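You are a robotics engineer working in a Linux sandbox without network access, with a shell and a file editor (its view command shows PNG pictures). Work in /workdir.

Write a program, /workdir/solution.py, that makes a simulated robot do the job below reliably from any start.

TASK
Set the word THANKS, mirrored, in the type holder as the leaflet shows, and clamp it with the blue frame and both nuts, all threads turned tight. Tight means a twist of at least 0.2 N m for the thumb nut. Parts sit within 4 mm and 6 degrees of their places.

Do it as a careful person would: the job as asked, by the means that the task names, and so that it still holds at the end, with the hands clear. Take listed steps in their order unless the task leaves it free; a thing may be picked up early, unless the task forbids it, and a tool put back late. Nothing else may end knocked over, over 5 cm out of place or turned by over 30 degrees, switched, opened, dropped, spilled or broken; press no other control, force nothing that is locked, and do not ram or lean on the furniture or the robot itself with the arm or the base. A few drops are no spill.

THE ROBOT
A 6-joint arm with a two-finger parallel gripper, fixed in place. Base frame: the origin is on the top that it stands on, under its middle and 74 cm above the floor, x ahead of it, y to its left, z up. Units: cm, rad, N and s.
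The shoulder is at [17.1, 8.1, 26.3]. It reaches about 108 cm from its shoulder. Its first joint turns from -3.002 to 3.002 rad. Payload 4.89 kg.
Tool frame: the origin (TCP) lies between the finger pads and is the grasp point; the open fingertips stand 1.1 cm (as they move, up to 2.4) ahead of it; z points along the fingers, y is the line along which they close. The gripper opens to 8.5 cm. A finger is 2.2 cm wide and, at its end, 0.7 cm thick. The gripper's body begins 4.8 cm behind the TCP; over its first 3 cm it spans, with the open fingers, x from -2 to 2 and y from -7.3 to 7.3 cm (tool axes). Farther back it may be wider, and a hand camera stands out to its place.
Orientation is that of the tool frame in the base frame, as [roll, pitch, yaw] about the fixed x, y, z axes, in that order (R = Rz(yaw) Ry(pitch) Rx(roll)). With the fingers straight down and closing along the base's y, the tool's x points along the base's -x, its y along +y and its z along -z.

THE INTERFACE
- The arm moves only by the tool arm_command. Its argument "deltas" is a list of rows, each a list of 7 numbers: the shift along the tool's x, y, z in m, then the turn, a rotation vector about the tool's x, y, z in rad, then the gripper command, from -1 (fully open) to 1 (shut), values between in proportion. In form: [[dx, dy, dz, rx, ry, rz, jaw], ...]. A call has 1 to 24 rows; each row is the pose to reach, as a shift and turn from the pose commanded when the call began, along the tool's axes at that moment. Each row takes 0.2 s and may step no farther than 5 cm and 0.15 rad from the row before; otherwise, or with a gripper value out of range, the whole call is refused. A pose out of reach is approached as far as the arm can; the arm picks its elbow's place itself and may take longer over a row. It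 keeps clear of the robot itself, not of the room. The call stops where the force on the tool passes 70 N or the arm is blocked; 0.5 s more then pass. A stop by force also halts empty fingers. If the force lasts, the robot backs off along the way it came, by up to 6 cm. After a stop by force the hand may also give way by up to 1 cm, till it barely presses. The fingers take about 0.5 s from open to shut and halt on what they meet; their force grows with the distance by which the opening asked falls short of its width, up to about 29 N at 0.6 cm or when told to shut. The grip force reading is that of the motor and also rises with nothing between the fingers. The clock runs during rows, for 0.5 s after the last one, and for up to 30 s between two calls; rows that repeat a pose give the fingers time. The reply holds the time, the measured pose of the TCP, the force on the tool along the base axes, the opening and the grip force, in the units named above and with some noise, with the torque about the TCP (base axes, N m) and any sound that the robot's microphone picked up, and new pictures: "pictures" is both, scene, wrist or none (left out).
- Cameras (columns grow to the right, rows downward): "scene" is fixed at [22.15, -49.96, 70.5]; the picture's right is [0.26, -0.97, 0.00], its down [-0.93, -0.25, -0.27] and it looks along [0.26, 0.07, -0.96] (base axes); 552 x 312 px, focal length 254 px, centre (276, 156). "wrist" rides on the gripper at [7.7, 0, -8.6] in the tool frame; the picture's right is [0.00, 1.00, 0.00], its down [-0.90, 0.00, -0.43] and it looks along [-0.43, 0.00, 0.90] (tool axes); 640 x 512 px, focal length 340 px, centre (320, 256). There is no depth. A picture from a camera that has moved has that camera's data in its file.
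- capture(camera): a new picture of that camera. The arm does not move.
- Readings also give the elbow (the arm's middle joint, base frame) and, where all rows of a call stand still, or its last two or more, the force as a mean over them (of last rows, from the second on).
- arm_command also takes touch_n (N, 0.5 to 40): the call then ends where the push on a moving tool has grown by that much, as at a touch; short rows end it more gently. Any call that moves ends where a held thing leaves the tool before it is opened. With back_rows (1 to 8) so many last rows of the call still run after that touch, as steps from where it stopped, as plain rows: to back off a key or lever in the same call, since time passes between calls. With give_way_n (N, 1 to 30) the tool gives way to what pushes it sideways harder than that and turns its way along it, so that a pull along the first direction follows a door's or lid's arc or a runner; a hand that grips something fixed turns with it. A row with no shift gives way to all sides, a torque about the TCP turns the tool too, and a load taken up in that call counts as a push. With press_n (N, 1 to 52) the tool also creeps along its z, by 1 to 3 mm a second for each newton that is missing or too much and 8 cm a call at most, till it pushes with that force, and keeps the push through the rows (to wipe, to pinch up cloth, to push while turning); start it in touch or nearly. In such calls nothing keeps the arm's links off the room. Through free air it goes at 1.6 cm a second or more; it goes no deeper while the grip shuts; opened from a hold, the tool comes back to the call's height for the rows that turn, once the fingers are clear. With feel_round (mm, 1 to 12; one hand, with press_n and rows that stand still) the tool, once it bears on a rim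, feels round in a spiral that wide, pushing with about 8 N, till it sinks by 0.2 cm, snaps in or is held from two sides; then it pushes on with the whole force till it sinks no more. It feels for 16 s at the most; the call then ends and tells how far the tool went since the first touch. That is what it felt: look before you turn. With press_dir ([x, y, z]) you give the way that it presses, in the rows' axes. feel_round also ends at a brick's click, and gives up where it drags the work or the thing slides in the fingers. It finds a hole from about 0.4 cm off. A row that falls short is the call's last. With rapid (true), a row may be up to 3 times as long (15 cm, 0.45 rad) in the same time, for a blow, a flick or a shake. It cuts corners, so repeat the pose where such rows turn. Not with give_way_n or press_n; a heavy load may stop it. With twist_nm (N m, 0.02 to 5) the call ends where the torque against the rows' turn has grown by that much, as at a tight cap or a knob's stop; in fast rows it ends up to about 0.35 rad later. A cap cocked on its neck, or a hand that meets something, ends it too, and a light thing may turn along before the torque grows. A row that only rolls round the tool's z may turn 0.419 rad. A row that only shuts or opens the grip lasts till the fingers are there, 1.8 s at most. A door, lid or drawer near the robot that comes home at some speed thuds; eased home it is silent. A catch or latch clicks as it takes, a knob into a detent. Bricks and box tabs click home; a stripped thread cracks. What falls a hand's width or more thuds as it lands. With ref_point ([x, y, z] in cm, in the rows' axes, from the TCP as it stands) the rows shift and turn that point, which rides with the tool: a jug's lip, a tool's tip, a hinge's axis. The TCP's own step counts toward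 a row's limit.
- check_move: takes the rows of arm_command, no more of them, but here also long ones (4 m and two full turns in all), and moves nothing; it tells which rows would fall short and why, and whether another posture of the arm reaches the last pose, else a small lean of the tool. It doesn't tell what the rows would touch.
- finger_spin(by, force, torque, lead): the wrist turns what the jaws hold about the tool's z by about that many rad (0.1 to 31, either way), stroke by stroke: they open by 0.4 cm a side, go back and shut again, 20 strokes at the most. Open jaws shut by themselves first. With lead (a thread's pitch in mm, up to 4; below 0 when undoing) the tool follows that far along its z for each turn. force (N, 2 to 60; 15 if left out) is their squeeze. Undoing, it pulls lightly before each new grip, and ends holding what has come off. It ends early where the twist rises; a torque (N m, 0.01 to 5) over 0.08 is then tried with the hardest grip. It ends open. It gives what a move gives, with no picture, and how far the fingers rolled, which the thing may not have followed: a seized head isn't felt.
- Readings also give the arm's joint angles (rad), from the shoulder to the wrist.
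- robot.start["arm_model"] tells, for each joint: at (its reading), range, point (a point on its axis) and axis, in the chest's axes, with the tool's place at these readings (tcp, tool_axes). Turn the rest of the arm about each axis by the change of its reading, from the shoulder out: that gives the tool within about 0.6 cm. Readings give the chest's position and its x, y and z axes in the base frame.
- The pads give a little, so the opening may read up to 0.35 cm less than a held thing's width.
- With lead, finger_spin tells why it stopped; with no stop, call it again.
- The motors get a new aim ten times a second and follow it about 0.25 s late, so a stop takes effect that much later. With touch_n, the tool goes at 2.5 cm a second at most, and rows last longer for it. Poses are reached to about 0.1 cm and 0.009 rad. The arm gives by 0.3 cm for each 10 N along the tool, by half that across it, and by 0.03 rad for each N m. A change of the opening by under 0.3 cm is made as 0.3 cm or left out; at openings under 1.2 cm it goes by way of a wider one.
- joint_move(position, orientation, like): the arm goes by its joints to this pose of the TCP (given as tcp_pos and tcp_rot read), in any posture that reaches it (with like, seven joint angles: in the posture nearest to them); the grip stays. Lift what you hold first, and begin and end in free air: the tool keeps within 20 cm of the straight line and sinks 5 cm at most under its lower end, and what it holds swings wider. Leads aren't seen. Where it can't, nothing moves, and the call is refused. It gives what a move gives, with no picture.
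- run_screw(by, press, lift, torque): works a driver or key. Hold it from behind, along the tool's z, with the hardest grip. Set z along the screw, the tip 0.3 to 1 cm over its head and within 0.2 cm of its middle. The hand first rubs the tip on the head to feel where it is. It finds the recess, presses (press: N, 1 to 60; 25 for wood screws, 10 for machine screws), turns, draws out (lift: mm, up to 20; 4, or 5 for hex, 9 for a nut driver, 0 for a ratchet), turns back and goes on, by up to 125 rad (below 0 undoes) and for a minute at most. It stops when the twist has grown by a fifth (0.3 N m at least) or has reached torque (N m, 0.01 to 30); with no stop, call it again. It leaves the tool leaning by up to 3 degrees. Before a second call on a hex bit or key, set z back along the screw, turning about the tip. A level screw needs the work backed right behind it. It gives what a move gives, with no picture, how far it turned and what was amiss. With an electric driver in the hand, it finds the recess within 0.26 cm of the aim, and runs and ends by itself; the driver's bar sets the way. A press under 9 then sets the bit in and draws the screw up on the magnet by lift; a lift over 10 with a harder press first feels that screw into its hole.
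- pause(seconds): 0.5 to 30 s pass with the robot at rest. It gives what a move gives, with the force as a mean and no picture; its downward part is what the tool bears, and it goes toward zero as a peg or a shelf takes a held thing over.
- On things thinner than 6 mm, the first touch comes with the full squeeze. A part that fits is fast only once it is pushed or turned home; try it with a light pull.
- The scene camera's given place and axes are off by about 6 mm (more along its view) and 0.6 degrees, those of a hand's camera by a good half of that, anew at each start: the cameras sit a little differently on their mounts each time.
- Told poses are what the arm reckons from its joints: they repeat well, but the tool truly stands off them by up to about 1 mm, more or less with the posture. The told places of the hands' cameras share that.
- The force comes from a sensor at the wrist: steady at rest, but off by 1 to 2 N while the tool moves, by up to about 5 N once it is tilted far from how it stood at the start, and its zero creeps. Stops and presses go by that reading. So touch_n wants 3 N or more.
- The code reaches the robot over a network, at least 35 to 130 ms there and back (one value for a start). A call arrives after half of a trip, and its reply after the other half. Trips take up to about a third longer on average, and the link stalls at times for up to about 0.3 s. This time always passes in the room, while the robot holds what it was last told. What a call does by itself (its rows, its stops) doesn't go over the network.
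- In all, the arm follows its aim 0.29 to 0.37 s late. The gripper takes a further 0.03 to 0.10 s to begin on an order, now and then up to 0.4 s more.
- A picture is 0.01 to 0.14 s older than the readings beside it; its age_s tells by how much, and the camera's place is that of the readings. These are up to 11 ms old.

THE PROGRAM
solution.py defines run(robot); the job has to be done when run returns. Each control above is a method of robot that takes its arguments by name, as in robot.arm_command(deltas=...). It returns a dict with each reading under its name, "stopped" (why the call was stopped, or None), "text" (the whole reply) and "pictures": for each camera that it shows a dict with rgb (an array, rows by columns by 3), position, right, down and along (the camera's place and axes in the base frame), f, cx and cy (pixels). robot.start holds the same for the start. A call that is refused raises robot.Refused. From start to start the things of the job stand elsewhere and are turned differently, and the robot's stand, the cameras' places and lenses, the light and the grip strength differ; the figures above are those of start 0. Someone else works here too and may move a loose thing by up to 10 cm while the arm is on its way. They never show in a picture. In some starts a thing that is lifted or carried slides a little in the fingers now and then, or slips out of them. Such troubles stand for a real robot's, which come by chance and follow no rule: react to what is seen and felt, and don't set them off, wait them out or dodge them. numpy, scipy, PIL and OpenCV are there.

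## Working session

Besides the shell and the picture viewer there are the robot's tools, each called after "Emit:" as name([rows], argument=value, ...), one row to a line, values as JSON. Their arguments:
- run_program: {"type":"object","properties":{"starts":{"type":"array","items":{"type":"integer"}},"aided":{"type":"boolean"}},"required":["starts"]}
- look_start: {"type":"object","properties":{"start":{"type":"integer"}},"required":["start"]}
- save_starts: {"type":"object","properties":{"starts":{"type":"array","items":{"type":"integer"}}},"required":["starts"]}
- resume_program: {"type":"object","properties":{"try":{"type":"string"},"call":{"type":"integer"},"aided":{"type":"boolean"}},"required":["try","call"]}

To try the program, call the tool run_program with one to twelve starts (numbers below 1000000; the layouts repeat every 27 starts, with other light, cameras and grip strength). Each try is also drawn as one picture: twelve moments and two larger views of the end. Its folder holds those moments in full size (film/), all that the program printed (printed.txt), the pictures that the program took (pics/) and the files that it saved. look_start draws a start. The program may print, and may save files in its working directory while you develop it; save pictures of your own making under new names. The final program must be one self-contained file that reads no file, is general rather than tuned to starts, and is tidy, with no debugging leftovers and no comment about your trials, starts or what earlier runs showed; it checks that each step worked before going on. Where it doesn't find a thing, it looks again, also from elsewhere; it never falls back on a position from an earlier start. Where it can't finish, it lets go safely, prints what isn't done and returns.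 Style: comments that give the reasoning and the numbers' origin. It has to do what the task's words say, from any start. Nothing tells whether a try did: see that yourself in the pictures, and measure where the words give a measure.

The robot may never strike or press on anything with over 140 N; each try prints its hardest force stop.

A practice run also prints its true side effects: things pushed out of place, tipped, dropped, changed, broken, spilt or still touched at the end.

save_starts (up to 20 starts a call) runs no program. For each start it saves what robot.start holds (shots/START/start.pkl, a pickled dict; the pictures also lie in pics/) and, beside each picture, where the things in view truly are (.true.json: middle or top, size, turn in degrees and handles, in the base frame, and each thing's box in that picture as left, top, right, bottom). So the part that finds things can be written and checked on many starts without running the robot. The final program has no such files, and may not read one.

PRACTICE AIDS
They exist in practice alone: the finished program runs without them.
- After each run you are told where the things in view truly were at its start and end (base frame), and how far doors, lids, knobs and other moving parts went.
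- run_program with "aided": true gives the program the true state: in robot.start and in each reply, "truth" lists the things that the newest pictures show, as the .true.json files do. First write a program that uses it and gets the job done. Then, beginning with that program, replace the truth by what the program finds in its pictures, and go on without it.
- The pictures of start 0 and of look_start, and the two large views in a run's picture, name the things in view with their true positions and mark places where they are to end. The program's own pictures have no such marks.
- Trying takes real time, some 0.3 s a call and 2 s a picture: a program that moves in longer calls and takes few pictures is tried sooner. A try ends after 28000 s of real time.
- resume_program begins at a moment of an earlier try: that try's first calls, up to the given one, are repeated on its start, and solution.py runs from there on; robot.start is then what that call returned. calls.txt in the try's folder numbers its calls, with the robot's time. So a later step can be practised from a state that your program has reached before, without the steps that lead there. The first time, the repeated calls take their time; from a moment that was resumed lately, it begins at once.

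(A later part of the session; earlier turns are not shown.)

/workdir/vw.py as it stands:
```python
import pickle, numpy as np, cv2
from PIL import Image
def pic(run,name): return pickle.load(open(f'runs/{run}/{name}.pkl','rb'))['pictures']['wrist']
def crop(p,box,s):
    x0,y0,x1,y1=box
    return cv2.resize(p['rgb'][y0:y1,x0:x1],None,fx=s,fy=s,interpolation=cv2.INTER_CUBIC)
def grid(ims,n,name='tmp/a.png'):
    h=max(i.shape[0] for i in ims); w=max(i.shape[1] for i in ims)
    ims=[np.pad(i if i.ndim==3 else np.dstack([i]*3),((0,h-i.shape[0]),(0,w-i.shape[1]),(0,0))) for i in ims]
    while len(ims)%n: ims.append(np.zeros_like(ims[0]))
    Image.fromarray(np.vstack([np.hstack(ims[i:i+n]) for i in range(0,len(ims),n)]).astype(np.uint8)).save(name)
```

```bash
cd /workdir && ls && wc -l src/*.py *.py && cat src/a_geometry.py src/b_arm.py
```

```text
base0.py
base1.py
cal0.py
cal1.py
dev.py
exp1.py
fit0.py
gl.py
gl2.py
kin.py
lay.py
mont.py
pics
rec.py
runs
shots
solution.py
src
start0
t_arm.py
tmp
vw.py
  110 src/a_geometry.py
  162 src/b_arm.py
  132 src/c_parts.py
  173 src/d_camera.py
   37 base0.py
   77 base1.py
   38 cal0.py
   44 cal1.py
   22 dev.py
   42 exp1.py
   71 fit0.py
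   21 gl.py
   54 gl2.py
   34 kin.py
    9 lay.py
   13 mont.py
   14 rec.py
  633 solution.py
   22 t_arm.py
   11 vw.py
 1719 total
"""Set THANKS, mirrored, in the type holder and clamp it with the frame and both nuts.

The leaflet's order: S and K, N and A, H and T, the spacer, the frame, the nuts.
Seen with the handle pointing away, S stands at the left end of the pocket, the
spacer at the right end, and the letters' heads point to the handle.

All things are found with the hand camera.  The fits leave about 0.5 mm of play,
so each part is lined up in a picture that shows it in the fingers together with
the holder.  Lengths are in cm, angles in rad, forces in N.
"""
import itertools

import cv2
import numpy as np
from scipy.ndimage import gaussian_filter1d
from scipy.spatial.transform import Rotation

UP = np.array([0.0, 0.0, 1.0])
deg = np.radians


class Trouble(Exception):
    """A step could not be done."""


# ---------------------------------------------------------------- geometry

def turn(x=0.0, y=0.0, z=0.0):
    """The matrix of a rotation vector."""
    return cv2.Rodrigues(np.array([x, y, z], float))[0]


def turn_of(R):
    return Rotation.from_matrix(R).as_rotvec()


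def norm(v):
    return float(np.linalg.norm(v))


def heading(v):
    return float(np.arctan2(v[1], v[0]))


def ring(count, start=0.0):
    """So many angles, evenly round the circle."""
    return start + np.arange(count) * 2 * np.pi / count


class Pose:
    """A rigid placement; `pose @ x` carries another pose, or points, along."""

    def __init__(self, p=(0, 0, 0), R=np.eye(3)):
        self.p, self.R = np.array(p, float), np.array(R, float)

    def __matmul__(self, other):
        if isinstance(other, Pose):
            return Pose(self @ other.p, self.R @ other.R)
        return np.asarray(other, float) @ self.R.T + self.p

    def inv(self):
        return Pose(-self.R.T @ self.p, self.R.T)

    def nudged(self, step):
        """Shifted and turned by six numbers along the pose's own axes."""
        return self @ Pose(step[:3], turn(*step[3:]))

    def step_to(self, other):
        rel = self.inv() @ other
        return np.r_[rel.p, turn_of(rel.R)]

    def shifted(self, shift):
        return Pose(self.p + shift, self.R)

    def at_height(self, z):
        return Pose([self.p[0], self.p[1], z], self.R)

    @property
    def yaw(self):
        return heading(self.R[:, 0])

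    @property
    def tilt(self):
        return float(np.arccos(np.clip(self.R[2, 2], -1, 1)))


def flat(x, y, z=0.0, yaw=0.0):
    return Pose([x, y, z], turn(z=yaw))


def fingers_down(yaw):
    """Tool axes with the fingers straight down and the camera towards yaw."""
    return turn(z=yaw) @ np.diag([1.0, -1.0, -1.0])


def box(x, y, z):
    """A box as its lowest and highest corner; a single number stands for plus and minus."""
    return np.array([(-s, s) if np.isscalar(s) else sorted(s) for s in (x, y, z)], float).T


def corners(solid):
    return np.array(list(itertools.product(*solid.T)))


def distance_to(points, solid):
    """Signed distance of points from a box."""
    d = np.maximum(solid[0] - points, points - solid[1])
    return np.linalg.norm(np.maximum(d, 0), axis=-1) + np.minimum(d.max(-1), 0)


# ---------------------------------------------------------------- the arm

# Link lengths as robot.start["arm_model"] gives them: the first axis at the
# shoulder's height, upper arm, forearm, and the wrist's three offsets.
SHOULDER = np.array([6.0, 0.0, 26.3])
UPPER_ARM, FOREARM, WRIST_SIDE, WRIST_OUT, WRIST_TO_TCP = 42.5, 39.2, 13.4, 10.0, 24.2
ELBOW_RANGE = (0.22, 2.80)   # a little inside the joint's 0.03 to 2.86
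ROLL_LIMIT = 3.02            # the last joint ends at 3.05
PEDESTAL = box((-20, 15.3), (-22, 14.5), (0, 10))   # the robot's stand, measured in pictures
WIDE = 8.5


def fingertip(opening):
    """How far the fingertips stand ahead of the TCP: they swing on a 5.7 cm link,
    from 1.1 cm when open to 2.4 cm when shut."""
    return 2.42 - 5.7 + np.sqrt(5.7 ** 2 - (opening / 2 - 0.63) ** 2)


def arm_axes(base, pitch):
    """Outward and sideways in the arm's plane, and the way of the wrist's middle link."""
    out = np.array([np.cos(base), np.sin(base), 0.0])
    return out, np.array([-out[1], out[0], 0.0]), out * np.cos(pitch) - UP * np.sin(pitch)


class Posture:
    """The elbow-up posture of a tool pose.  `wrist` is the tool's pitch in the arm's
    plane, its lean out of that plane and the last joint's angle."""

    def __init__(self, tool):
        x, z = tool.R[:, 0], tool.R[:, 2]
        self.centre = tool.p - WRIST_TO_TCP * z
        v = self.centre - SHOULDER
        base = heading(v) - np.arcsin(WRIST_SIDE / max(norm(v[:2]), WRIST_SIDE))
        pitch = np.arctan2(-z @ arm_axes(base, 0)[0], -z[2])
        out, self.side, self.link = arm_axes(base, pitch)
        roll = np.arctan2(np.cross(x, self.link) @ z, -self.link @ x)
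        self.wrist = np.array([pitch, -np.arcsin(np.clip(z @ self.side, -1, 1)), roll])
        v = v - WRIST_OUT * self.link
        cos = ((v @ out) ** 2 + v[2] ** 2 - UPPER_ARM ** 2 - FOREARM ** 2) / (2 * UPPER_ARM * FOREARM)
        self.bend = np.arccos(np.clip(cos, -1, 1))
        rise = np.arctan2(v @ out, v[2]) - np.arctan2(
            FOREARM * np.sin(self.bend), UPPER_ARM + FOREARM * np.cos(self.bend))
        self.elbow = SHOULDER + UPPER_ARM * (out * np.sin(rise) + UP * np.cos(rise))
        self.reachable = (ELBOW_RANGE[0] < self.bend < ELBOW_RANGE[1] and abs(roll) < ROLL_LIMIT
                          and abs(self.wrist[1]) < 1.1 and rise > -1.3)


def tool_from_wrist(p, wrist):
    """The inverse of Posture.wrist: the tool's pose at p."""
    pitch, lean, roll = wrist
    v = p - SHOULDER
    base = heading(v) - np.arcsin(np.clip((WRIST_SIDE - WRIST_TO_TCP * np.sin(lean)) / norm(v[:2]), -1, 1))
    _, side, link = arm_axes(base, pitch)
    z = np.cross(side, link) * np.cos(lean) - side * np.sin(lean)
    x = turn(*(z * roll)) @ -link
    return Pose(p, np.column_stack([x, np.cross(z, x), z]))


def hand_balls(opening):
    """The hand as balls (x, y, z, radius) in the tool frame; sizes from the robot's
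    description and from pictures.  The fingers are exact, the rest has some margin."""
    o, tip = opening / 2, fingertip(opening)
    balls = [(x, s * (o + dy), tip - dz, 0.0) for s in (1, -1) for x in (-1.1, 0, 1.1)
             for dy, dz in ((0, 0), (0.7, 0), (0, 0.7), (0.7, 0.7), (0, 1.3), (1.2, 1.3), (1.2, 2.2), (1.2, 3.1))]
    for s in (1, -1):
        balls += [(0, s * (o + 0.8), tip - 5.2, 1.9), (0, s * (4.4 + 0.2 * o), -6.5, 2.3), (0, s * 2, -7, 2.3)]
    balls += [(0, 0, -11.5, 4.2), (0, 0, -15.5, 4.6), (8.3, 0, -10.2, 3.0), (5, 0, -12, 2.5)]
    return np.array(balls)


def clearance(tool, opening, solids):
    """The least gap between the robot and the table, its stand, its own upper arm or
    any of solids (pairs of pose and box); far below zero if the pose is out of reach."""
    posture = Posture(tool)
    if not posture.reachable:
        return -99.0
    hand = hand_balls(opening)
    middle = posture.centre - WRIST_OUT * posture.link
    first = middle - WRIST_SIDE * posture.side
    wrist = [posture.centre + d * tool.R[:, 2] for d in (4, 0, -3)] + [middle + d * posture.link for d in (5, 0, -2)]
    forearm = [first + d * posture.side for d in (9, 4.5, -2)]
    forearm += [first + t * (posture.elbow - first) for t in np.arange(0, 0.8, 0.1)]
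    points = np.vstack([tool @ hand[:, :3], wrist, forearm])
    radii = np.r_[hand[:, 3], [5.2] * len(wrist), [5.5] * len(forearm)]   # links of 4 cm radius, plus margin
    gap = (points[:, 2] - radii).min()
    for pose, solid in [(Pose(), PEDESTAL)] + list(solids):
        gap = min(gap, (distance_to(pose.inv() @ points, solid) - radii).min())
    # The upper arm swings in the same plane as the hand.
    upper = SHOULDER + WRIST_SIDE * posture.side + np.outer(np.linspace(0, 0.6, 5), posture.elbow - SHOULDER)
    near = slice(0, len(hand) + len(wrist))
    apart = np.linalg.norm(points[near, None] - upper, axis=2).min(1)
    return min(gap, (apart - radii[near]).min() - 6.5)


def sweep(start, end, step, turn_step=0.13):
    """Poses along the straight line from start to end, one for each row.  The wrist's
    angles change evenly, so the last joint never passes through its stop."""
    w0, w1 = Posture(start).wrist, Posture(end).wrist
    count = max(1, int(np.ceil(norm(end.p - start.p) / step)), int(norm(turn_of(start.R.T @ end.R)) / turn_step))
    while True:
        poses = [tool_from_wrist(start.p + t * (end.p - start.p), w0 + t * (w1 - w0))
                 for t in np.linspace(0, 1, count + 1)]
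        worst = max(norm(turn_of(a.R.T @ b.R)) for a, b in zip(poses, poses[1:]))
        if worst <= turn_step or count > 200:
            return poses[1:]
        count = max(count + 1, int(count * worst / turn_step))


class Arm:
    """Moves given as poses in the base frame, each from the last reading."""

    def __init__(self, robot):
        self.robot, self.reply, self.jaw = robot, robot.start, -1.0

    @property
    def tool(self):
        return Pose(self.reply["tcp_pos"], Rotation.from_euler("xyz", self.reply["tcp_rot"]).as_matrix())

    @property
    def opening(self):
        return self.reply["opening"]

    def send(self, poses, **options):
        """One call; tells why it was stopped, if it was."""
        tool = self.tool
        rows = [[*map(float, tool.step_to(pose) * [0.01, 0.01, 0.01, 1, 1, 1]), self.jaw] for pose in poses]
        self.reply = self.robot.arm_command(deltas=rows, **options)
        return self.reply["stopped"]

    def follow(self, poses, **options):
        for i in range(0, len(poses), 24):
            stopped = self.send(poses[i:i + 24], **options)
            if stopped:
                return stopped
        return None

    def line(self, target, step=3.0, **options):
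        return self.follow(sweep(self.tool, target, step), **options)

    def settle(self, target):
        """A move ends up to 1 mm and 0.009 rad off; take that out by the readings."""
        for _ in range(4):
            miss = self.tool.step_to(target)
            if norm(miss[:3]) < 0.022 and norm(miss[3:]) < 0.002:
                return
            self.follow(sweep(self.tool, target, 1.0) + [target])

    def wait(self, rows=3, **options):
        return self.send([self.tool] * rows, **options)

    def set_opening(self, opening):
        jaw = float(np.clip(1 - 2 * opening / WIDE, -1, 1))
        if jaw != self.jaw:
            self.jaw = jaw
            self.wait()

    def force(self):
        """The force on the tool, as a mean at rest."""
        self.reply = self.robot.pause(seconds=0.5)
        return np.array(self.reply["force"], float)
```

```bash
cd /workdir && cat src/c_parts.py src/d_camera.py dev.py rec.py exp1.py
```

```text
# ---------------------------------------------------------------- the parts
# All sizes were measured by fitting these outlines to close pictures from many sides.

def outline(points, z, spacing, margin=0.0):
    """Samples (place, direction) along a closed polygon at height z."""
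    points = np.array(points, float)
    rows = []
    for a, b in zip(points, np.roll(points, -1, axis=0)):
        length = norm(b - a)
        count = int(round((length - 2 * margin) / spacing))
        for t in (np.arange(count) + 0.5) / max(count, 1):
            rows.append([*(a + (b - a) * (margin + t * (length - 2 * margin)) / length), z, *((b - a) / length), 0])
    return np.array(rows)


def rectangle(hx, hy):
    return [(hx, hy), (-hx, hy), (-hx, -hy), (hx, -hy)]


def circle(x, radius, z, count):
    return np.array([[x + radius * np.cos(a), radius * np.sin(a), z, -np.sin(a), np.cos(a), 0] for a in ring(count)])


def uprights(hx, hy, heights):
    return np.array([[x, y, z, 0, 0, 1] for x, y in rectangle(hx, hy) for z in heights])


def walls(outer_x, outer_y, inner_x, inner_y, z):
    """A plate with a rectangular opening, as four boxes."""
    return ([box(outer_x, (s * inner_y, s * outer_y), z) for s in (1, -1)]
            + [box((s * inner_x, s * outer_x), outer_y, z) for s in (1, -1)])


class Shape:
    """A part's edges and the boxes that it fills.  `bold` edges are plain in any light
    and lead the fit; `bright` edges are bold ones with the brighter side to their left."""

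    def __init__(self, solids, bold=(), fine=(), bright=()):
        groups = [(g, kind) for kind, gs in enumerate((fine, bold, bright)) for g in gs]
        self.edges = np.vstack([g for g, _ in groups])
        self.kind = np.concatenate([[kind] * len(g) for g, kind in groups])
        self.solids = self.hides = solids


POCKET_X, POCKET_Y, POCKET_FLOOR, PLATE_TOP = 6.53, 1.55, 0.8, 1.4
STUD_X, STUD_TOP = 10.45, 3.2
HOLDER = Shape(
    [box(12.4, 2.9, (0, 0.75)), box(1.15, (3, 4.7), (0, 2.1)), box(1.05, (4.7, 13.5), (0, 2.3))]
    + walls(12.07, 2.11, POCKET_X, POCKET_Y, (0, PLATE_TOP))
    + [box((s * STUD_X - 0.3, s * STUD_X + 0.3), 0.3, (0, 3.1)) for s in (1, -1)],
    bold=[outline(rectangle(12.47, 2.93), 0.76, 0.4, 0.25)],
    fine=[outline(rectangle(12.07, 2.11), PLATE_TOP, 0.5, 0.25)]
    + [outline(rectangle(POCKET_X, POCKET_Y), z, 0.35, 0.2) for z in (PLATE_TOP, POCKET_FLOOR)]
    + [circle(s * STUD_X, 0.195, 3.13, 10) for s in (1, -1)])

FRAME_THICK, FRAME_REST = 0.5, 1.2
FRAME = Shape(
    walls(11.8, 2.0, 6.57, 1.16, (0, 0.43)),
    bold=[outline(rectangle(11.87, 2.02), 0.44, 0.4, 0.25), outline(rectangle(6.57, 1.16), 0.44, 0.35, 0.2)],
    fine=[outline(rectangle(11.8, 2.0), 0, 0.5, 0.25), outline(rectangle(6.57, 1.16), 0, 0.5, 0.2)]
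    + [circle(s * STUD_X, 0.336, 0.44, 14) for s in (1, -1)])

NUT_RADIUS, NUT_HIGH = 1.29, 1.3
NUT = Shape([box(NUT_RADIUS, NUT_RADIUS, (0, NUT_HIGH))],
            bold=[circle(0, NUT_RADIUS, NUT_HIGH, 40), circle(0, 0.32, NUT_HIGH, 20)])
NUT.hides = []

BOARD_FLOOR = 0.8   # the wooden board; the rims on two of its sides are 1.2 high
BOARD = Shape([box(10.5, 9.5, (0, BOARD_FLOOR))] + [box((s * 9.8, s * 10.5), 9.5, (0, 1.2)) for s in (1, -1)],
              bold=[outline(rectangle(10.5, 9.5), 0.9, 0.8, 0.5)])

# The leaflet stands on its front edge, along x, and leans back towards +y on two props.
LEAFLET_SHEET = Pose(R=turn(x=-np.arctan2(16, 26.5)))
LEAFLET_SOLIDS = [(LEAFLET_SHEET, box(21, (0, 0.6), (0, 31))), (Pose(), box(21, (0, 19.3), (0, 0.5))),
                  (Pose(), box(15, (6, 19.3), (0, 9))), (Pose(), box(15, (11, 19.3), (0, 18)))]

# The faces of the type, mirrored as they are cast, in tenths of a mm; the head is
# towards +y.  Outlines run anticlockwise, the A's hole clockwise.
HALF_S = [(-57, 50), (-34, 33), (-25, 44), (-14, 49), (0, 51), (12, 50), (22, 46), (30, 37), (30, 30), (22, 22),
          (13, 18), (-24, 12), (-42, 2), (-56, -13), (-62, -33), (-56, -54), (-40, -71), (-22, -79), (0, -82),
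          (24, -78), (45, -67)]
FACES = {
    "S": [HALF_S + [(-x, -y) for x, y in HALF_S]],
    "K": [[(-79, 82), (-3, 12), (-79, -77), (-79, -82), (-42, -82), (21, -9), (48, -33), (48, -82), (79, -82),
           (79, 82), (48, 82), (48, 10), (-35, 82)]],
    "N": [[(94, 82), (53, 82), (-63, -45), (-63, 82), (-94, 82), (-94, -82), (-53, -82), (63, 45), (63, -82),
           (94, -82)]],
    "A": [[(-20, 82), (-85, -82), (-52, -82), (-37, -47), (37, -47), (52, -82), (85, -82), (20, 82)],
          [(0, 50), (25, -16), (-25, -16)]],
    "H": [[(90, 82), (58, 82), (58, 15), (-58, 15), (-58, 82), (-90, 82), (-90, -82), (-58, -82), (-58, -15),
           (58, -15), (58, -82), (90, -82)]],
    "T": [[(74, 82), (-74, 82), (-74, 51), (-16, 51), (-16, -82), (16, -82), (16, 51), (74, 51)]],
    "E": [[(59, 82), (-59, 82), (-59, 51), (27, 51), (27, 15), (-44, 15), (-44, -16), (27, -16), (27, -51),
           (-59, -51), (-59, -82), (59, -82)]],
    "L": [[(54, 82), (22, 82), (22, -51), (-54, -51), (-54, -82), (54, -82)]],
}
FOOT_Y, FOOT_HIGH, BODY_Y, FACE_Z = 1.5, 0.6, 1.1, 2.5


class Sort(Shape):
    """A piece of type: a foot that fills the pocket's width, a narrower body that the
    frame's window goes over, and, but for the spacer, a raised face on a dark ground."""

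    def __init__(self, name, width, top):
        self.name, self.half, self.top = name, width / 2, top
        self.face = [np.array(line) / 100 for line in FACES.get(name, [])]
        self.reversible = name not in ("K", "A", "T", "E", "L")   # the same after half a turn
        h = self.half
        body = [outline(rectangle(h, FOOT_Y - 0.01), z, 0.2, 0.15) for z in (0.03, FOOT_HIGH - 0.03)]
        body += [outline(rectangle(h - 0.01, BODY_Y - 0.01), top - 0.06, 0.2, 0.15),
                 uprights(h - 0.01, BODY_Y - 0.01, np.arange(0.85, top - 0.2, 0.2)),
                 uprights(h - 0.01, FOOT_Y - 0.01, (0.2, 0.4))]
        solids = [box(h, FOOT_Y, (0, FOOT_HIGH)), box(h, BODY_Y, (0, top))]
        if self.face:
            super().__init__(solids, fine=body, bright=[outline(line, FACE_Z, 0.14) for line in self.face])
        else:
            super().__init__(solids, bold=body)
        self.hides = [box(h - 0.02, FOOT_Y - 0.02, (0.04, FOOT_HIGH - 0.04)),
                      box(h - 0.02, BODY_Y - 0.02, (0.04, top - 0.07))]


SORTS = {name: Sort(name, width, 2.3) for name, width in
         dict(S=1.58, K=1.9, N=2.18, A=2.0, H=2.1, T=1.79, E=1.5, L=1.4).items()}
SORTS["spacer"] = Sort("spacer", 1.2, 2.1)
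BRASS = Sort("brass", 1.9, 2.35)   # a letter whose face cannot be seen
ROW = ["S", "K", "N", "A", "H", "T", "spacer"]   # along the holder's x; the handle is towards +y


def placed(pose, solids):
    return [(pose, solid) for solid in solids]


# ---------------------------------------------------------------- the hand camera

CAMERA_TILT = np.arctan2(0.43, 0.9025)
TOLD_MOUNT = Pose([7.68, 0, -8.6], turn(y=-CAMERA_TILT) @ turn(z=np.pi / 2))


def hand_boxes(opening):
    """What the camera sees of the fingers and their links, in the tool frame."""
    o, tip = opening / 2, fingertip(opening)
    parts = [(1.1, (o, o + 0.7), (tip - 4.3, tip)), (1.1, (o + 0.3, o + 1.25), (tip - 4.3, tip - 1.2)),
             (1.6, (o, o + 2.4), (tip - 7, tip - 3.9)), (1.6, (o, o + 4), (-7.5, tip - 4.7)),
             (1.6, (o, 7.3), (-7.5, -4.5)), (2.0, (0, o), (-7.5, -5.2))]
    return [box(x, (s * y[0], s * y[1]), z) for x, y, z in parts for s in (1, -1)]


def hidden(points, eye, solids):
    """Which points have a box between them and the eye."""
    out = np.zeros(len(points), bool)
    for pose, solid in solids:
        start, way = (points - pose.p) @ pose.R, (eye - points) @ pose.R + 1e-9
        low, high = (solid[0] + 0.004 - start) / way, (solid[1] - 0.004 - start) / way
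        enter, leave = np.minimum(low, high).max(1), np.maximum(low, high).min(1)
        out |= (enter < leave) & (leave > 0) & (enter < 1)
    return out


class View:
    """A picture of the hand camera and where it was taken."""

    def __init__(self, picture, tool, opening, mount):
        self.image = picture["rgb"].astype(np.float32)
        self.f, self.centre = picture["f"], np.array([picture["cx"], picture["cy"]]) - 0.5
        self.size = np.array(self.image.shape[1::-1])
        self.tool, self.hand = tool, placed(tool, hand_boxes(opening))
        self.remount(mount)

    def remount(self, mount):
        self.camera = self.tool @ mount

    def project(self, points):
        q = (np.asarray(points) - self.camera.p) @ self.camera.R
        return self.centre + self.f * q[..., :2] / np.maximum(q[..., 2:], 0.5)

    def ray(self, pixel):
        return self.camera.R @ np.r_[(np.asarray(pixel) - self.centre) / self.f, 1.0]

    def on_level(self, pixel, z):
        ray = self.ray(pixel)
        return self.camera.p + ray * (z - self.camera.p[2]) / ray[2]

    def in_picture(self, pixels, margin=4):
        return ((pixels > margin) & (pixels < self.size - 1 - margin)).all(-1)

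    def shows(self, point, hiders=()):
        point = np.reshape(point, (1, 3))
        return bool(self.in_picture(self.project(point), 15)[0]
                    and not hidden(point, self.camera.p, self.hand + list(hiders))[0])

    def sample(self, pixels, image=None, method=cv2.INTER_LINEAR):
        pixels = pixels.astype(np.float32)
        return cv2.remap(self.image if image is None else image, pixels[..., 0], pixels[..., 1], method,
                         borderMode=cv2.BORDER_REPLICATE)

    def cover(self, solids, grow=0):
        """The mask of the pixels that these boxes fill."""
        mask = np.zeros(self.image.shape[:2], np.uint8)
        for pose, solid in solids:
            hull = cv2.convexHull(np.round(self.project(pose @ corners(solid)) * 8).astype(np.int32))
            cv2.fillConvexPoly(mask, hull, 1, shift=3)
        return cv2.dilate(mask, np.ones((2 * grow + 1,) * 2, np.uint8)).astype(bool)


class Match:
    """A shape's edges looked up in a view, within `reach` pixels across each edge."""

    def __init__(self, view, shape, pose, reach, hiders=(), least_kind=0):
        points, ways = pose @ shape.edges[:, :3], shape.edges[:, 3:] @ pose.R.T
        pixels = view.project(points)
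        keep = (shape.kind >= least_kind) & view.in_picture(pixels, reach + 3)
        keep &= ~hidden(points, view.camera.p, placed(pose, shape.hides) + view.hand + list(hiders))
        points, ways, pixels, self.kind = points[keep], ways[keep], pixels[keep], shape.kind[keep]
        self.miss = self.weight = np.zeros(0)
        self.by_pose = self.by_camera = np.zeros((0, 6))
        if not keep.any():
            return
        along = view.project(points + 0.01 * ways) - pixels
        along /= np.linalg.norm(along, axis=1, keepdims=True) + 1e-9
        across = np.c_[along[:, 1], -along[:, 0]]   # to the left of the edge, as seen
        steps = np.arange(-reach - 2, reach + 2.01, 0.5)
        line = pixels[:, None] + steps[None, :, None] * across[:, None]
        profile = sum(view.sample(line + side * along[:, None], method=cv2.INTER_CUBIC) for side in (-1.2, 0, 1.2)) / 3
        # On a root scale an edge in the shade counts about as much as one in the light.
        slope = 2 * gaussian_filter1d(profile, 1.2, axis=1, order=1, mode="nearest")
        strength = np.where(self.kind[:, None] == 2, slope.sum(2) / np.sqrt(3), np.linalg.norm(slope, axis=2))
        inner = strength[:, 1:-1]
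        peaks = (inner >= strength[:, :-2]) & (inner > strength[:, 2:]) & (abs(steps[1:-1]) <= reach)
        merit = inner * peaks * np.exp(-(steps[1:-1] / reach) ** 2)
        rows, best = np.arange(len(points)), merit.argmax(1) + 1
        a, b, c = (strength[rows, best + i] for i in (-1, 0, 1))
        found = merit.max(1) > 0
        self.miss = np.where(found, steps[best] + 0.25 * (a - c) / np.minimum(a - 2 * b + c, -1e-6), 0.0)
        self.weight = found * np.clip((b - 2) / (2 + 0.08 * profile.mean((1, 2))), 0, 1)
        # How the edge moves across itself with a shift and turn of the part or the camera.
        q = (points - view.camera.p) @ view.camera.R
        g = view.f / q[:, 2:] * np.c_[across, -(across * q[:, :2]).sum(1) / q[:, 2]]
        self.by_camera = -np.c_[g, np.cross(q, g)]
        g = g @ view.camera.R.T
        self.by_pose = np.c_[g, np.cross(points - pose.p, g)]

    def agreement(self):
        """For each edge sample: 1 where a clear edge lies right on it."""
        return self.weight * np.exp(-(self.miss / 1.0) ** 2)


def robust_step(slopes, misses, weights, offset, spread, reach):
    """The least-squares step that outliers cannot pull far; `offset` is how far the
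    unknowns already are from what was expected, within about `spread`."""
    step, scale = np.zeros(len(spread)), max(0.5, reach / 3)
    for i in range(4):
        # Neighbouring samples err together, so each counts as good to a pixel only.
        w = weights / (1 + ((misses - slopes @ step) / (scale * (2 if i == 0 else 1))) ** 2)
        step = np.linalg.solve(slopes.T @ (slopes * w[:, None]) + np.diag(1 / spread ** 2),
                               slopes.T @ (w * misses) - offset / spread ** 2)
    return step


def lying(shift, turning):
    """How well a thing's pose is known when it lies on a level of known height."""
    return np.array([shift, shift, 1e-3, 1e-4, 1e-4, turning])


def fit(views, shape, start, spread, reaches, hiders=(), axes=np.eye(3)):
    """Pull a shape onto the edges in the views, the search narrowing as `reaches` says.
    `spread` is the start's uncertainty along and about `axes`.  Returns the pose and
    the share of the bold edges that were met."""
    pose, basis = start, np.kron(np.eye(2), axes)
    for reach in reaches:
        matches = [Match(view, shape, pose, reach, hiders, int(reach > 3)) for view in views]
        offset = np.r_[pose.p - start.p, turn_of(pose.R @ start.R.T)] @ basis
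        step = basis @ robust_step(
            np.vstack([m.by_pose for m in matches]) @ basis, np.concatenate([m.miss for m in matches]),
            np.concatenate([m.weight for m in matches]), offset, np.asarray(spread, float), reach)
        pose = Pose(pose.p + step[:3], turn(*step[3:]) @ pose.R)
    met = np.concatenate([Match(view, shape, pose, 2, hiders, 1).agreement() for view in views])
    return pose, float(met.mean()) if len(met) >= 12 else 0.0


def calibrate(views, things):
    """Find the camera's true place on the hand, which is some 5 mm off the told one.
    `things` are pairs of shape and rough pose, lying at known heights; only the right
    mount makes all views agree on them.  Returns the mount and the things' poses."""
    mount, poses = TOLD_MOUNT, [pose for _, pose in things]
    spread = np.r_[[0.4] * 3, [0.008] * 3, np.tile(lying(3.0, 0.3), len(things))]
    for reach in (16, 12, 8, 6, 4, 3, 2, 2):
        slopes, misses, weights = [], [], []
        for view in views:
            view.remount(mount)
            for i, (shape, _) in enumerate(things):
                m = Match(view, shape, poses[i], reach, least_kind=int(reach > 3))
                block = np.zeros((len(m.miss), len(spread)))
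                block[:, :6], block[:, 6 + 6 * i:12 + 6 * i] = m.by_camera, m.by_pose
                slopes.append(block)
                misses.append(m.miss)
                weights.append(m.weight)
        offset = np.r_[TOLD_MOUNT.step_to(mount), np.zeros(6 * len(things))]
        step = robust_step(np.vstack(slopes), np.concatenate(misses), np.concatenate(weights), offset, spread, reach)
        mount = mount.nudged(step[:6])
        poses = [Pose(pose.p + s[:3], turn(*s[3:]) @ pose.R) for pose, s in zip(poses, step[6:].reshape(-1, 6))]
    for view in views:
        view.remount(mount)
    return mount, poses


"""offline helpers"""
import glob, pickle, os, sys, time
from PIL import Image
from vw import grid
src=''.join(open(f).read() for f in sorted(glob.glob('/workdir/src/*.py')))
exec(compile(src,'solution_all','exec'))
def load(f,mount=None):
    d=pickle.load(open(f,'rb'))
    tool=Pose(d['tcp_pos'],Rotation.from_euler('xyz',d['tcp_rot']).as_matrix())
    v=View(d['pictures']['wrist'],tool,d['opening'],mount or TOLD_MOUNT); v.d=d; v.name=f
    return v
def gam(a): return (255*(np.clip(a,0,255)/255.)**0.75).astype(np.uint8)
def overlay(v,items,s=2,bx=None):
    x0,y0,x1,y1=bx or (0,0,640,512)
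    im=cv2.resize(gam(v.image[y0:y1,x0:x1]),None,fx=s,fy=s,interpolation=cv2.INTER_CUBIC)
    for shape,pose in items:
        P=pose@shape.edges[:,:3]; P=P[~hidden(P,v.camera.p,placed(pose,shape.hides)+v.hand)]
        for u in (v.project(P)-[x0,y0]+0.5)*s-0.5:
            if abs(u).max()<1e4: cv2.circle(im,(int(u[0]*16),int(u[1]*16)),8,(255,0,0),-1,cv2.LINE_AA,4)
    return im
def around(v,p,h=50):
    u=np.clip(v.project(p).astype(int),h,[640-h,512-h]); return (u[0]-h,u[1]-h,u[0]+h,u[1]+h)


# ---- development recorder
import pickle as _pk
class _Rec:
    def __init__(s,r): s.r=r; s.n=0; s.start=r.start; s.Refused=r.Refused; s.tag=''
    def __getattr__(s,name):
        f=getattr(s.r,name)
        def g(**kw):
            out=f(**kw); s.n+=1
            if out.get('pictures') and 'tcp_pos' in out:
                _pk.dump(dict(out),open(f'v{s.n:04d}{s.tag}.pkl','wb')); s.tag=''
            return out
        return g

def run(robot):
    robot=_Rec(robot); arm=Arm(robot); T={}
    def look(tag):
        robot.tag='_'+tag; arm.wait(2,pictures='wrist')
        for t in arm.reply['truth']: T[t['name'] if 'nut' not in t['name'] else ('nut',round(t['centre'][0]/3),round(t['centre'][1]/3))]=t
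    arm.line(arm.tool.at_height(33))
    for i,(x,y,z,yaw,lean) in enumerate([(26,-58,32,0,0.35),(22,-68,29,0,0),(27,-22,28,0,0),(44,-22,28,0.4,0),(44,-60,28,0,0),(38,-76,26,2.0,0.25),(16,-78,29,1.57,0.25)]):
        tool=Pose([x,y,z],fingers_down(yaw)@turn(y=-lean))
        assert clearance(tool,8.5,[])>0,i
        s=arm.line(tool,4.5)
        if s: print(i,s)
        look(f's{i}')
    L=T['leaflet']; lp=flat(*L['centre'][:2],0,deg(L['yaw']))@Pose([0,-9.65,0])
    solids=[(lp@p,b) for p,b in LEAFLET_SOLIDS]
    h=T['type holder']; hp=flat(*h['centre'][:2],0,deg(h['yaw']))@Pose([0,-5.25,0])
    arm.line(Pose([30,-60,29],fingers_down(1.57)),4.5)
    for i,roll in enumerate((-2.3,-0.8,0.8,2.3)):
        tool=tool_from_wrist(hp.p+[0,0,14],[0,0,roll])
        if clearance(tool,8.5,solids)<0: print('skip cal',i); continue
        arm.line(tool,4.5); look(f'c{i}')
    hub=tool_from_wrist(np.array([36,-55,14.]),[0,0,0])
    def goto(tool):
        for via in ([],[hub]):
            path=[arm.tool]
            for w in via+[tool]: path+=sweep(path[-1],w,4.5)
            if min(clearance(p,4,solids) for p in path[1:])>0: arm.follow(path[1:]); return True
        return False
    arm.set_opening(4.0)
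    rng=np.random.default_rng(0)
    names=[k for k in T if (isinstance(k,str) and ('letter' in k or 'spacer' in k) and k[-2:] not in (' e',' l'))]
    names.sort(key=lambda k:-(T[k]['tilt']>0)*10-('spacer' in k)*5-(T[k]['foot_top_z'][0]>0.5)*2-rng.random())
    for k in names[:4]+[k for k in T if not isinstance(k,str)][:1]:
        c=np.array(T[k]['centre']); n=0; used=[]
        for lean in (0,0.2,0.4,0.6):
            for roll in rng.permutation([0,-1.5,1.5,-2.6,2.6]):
                sgn=1 if norm(c[:2]-[6,0])<50 else -1
                for side in (0,0.3):
                    t0=tool_from_wrist(c,[sgn*lean,side,roll]); tool=t0.shifted(np.array([0,0,8.0]))
                    if n<2 and all(abs(roll-u)>1 for u in used) and clearance(tool,4,solids)>0 and goto(tool):
                        look(f"p{(k if isinstance(k,str) else 'nut').split()[-1]}{n}"); n+=1; used.append(roll)
        if n<2: print('few',k,n)
```

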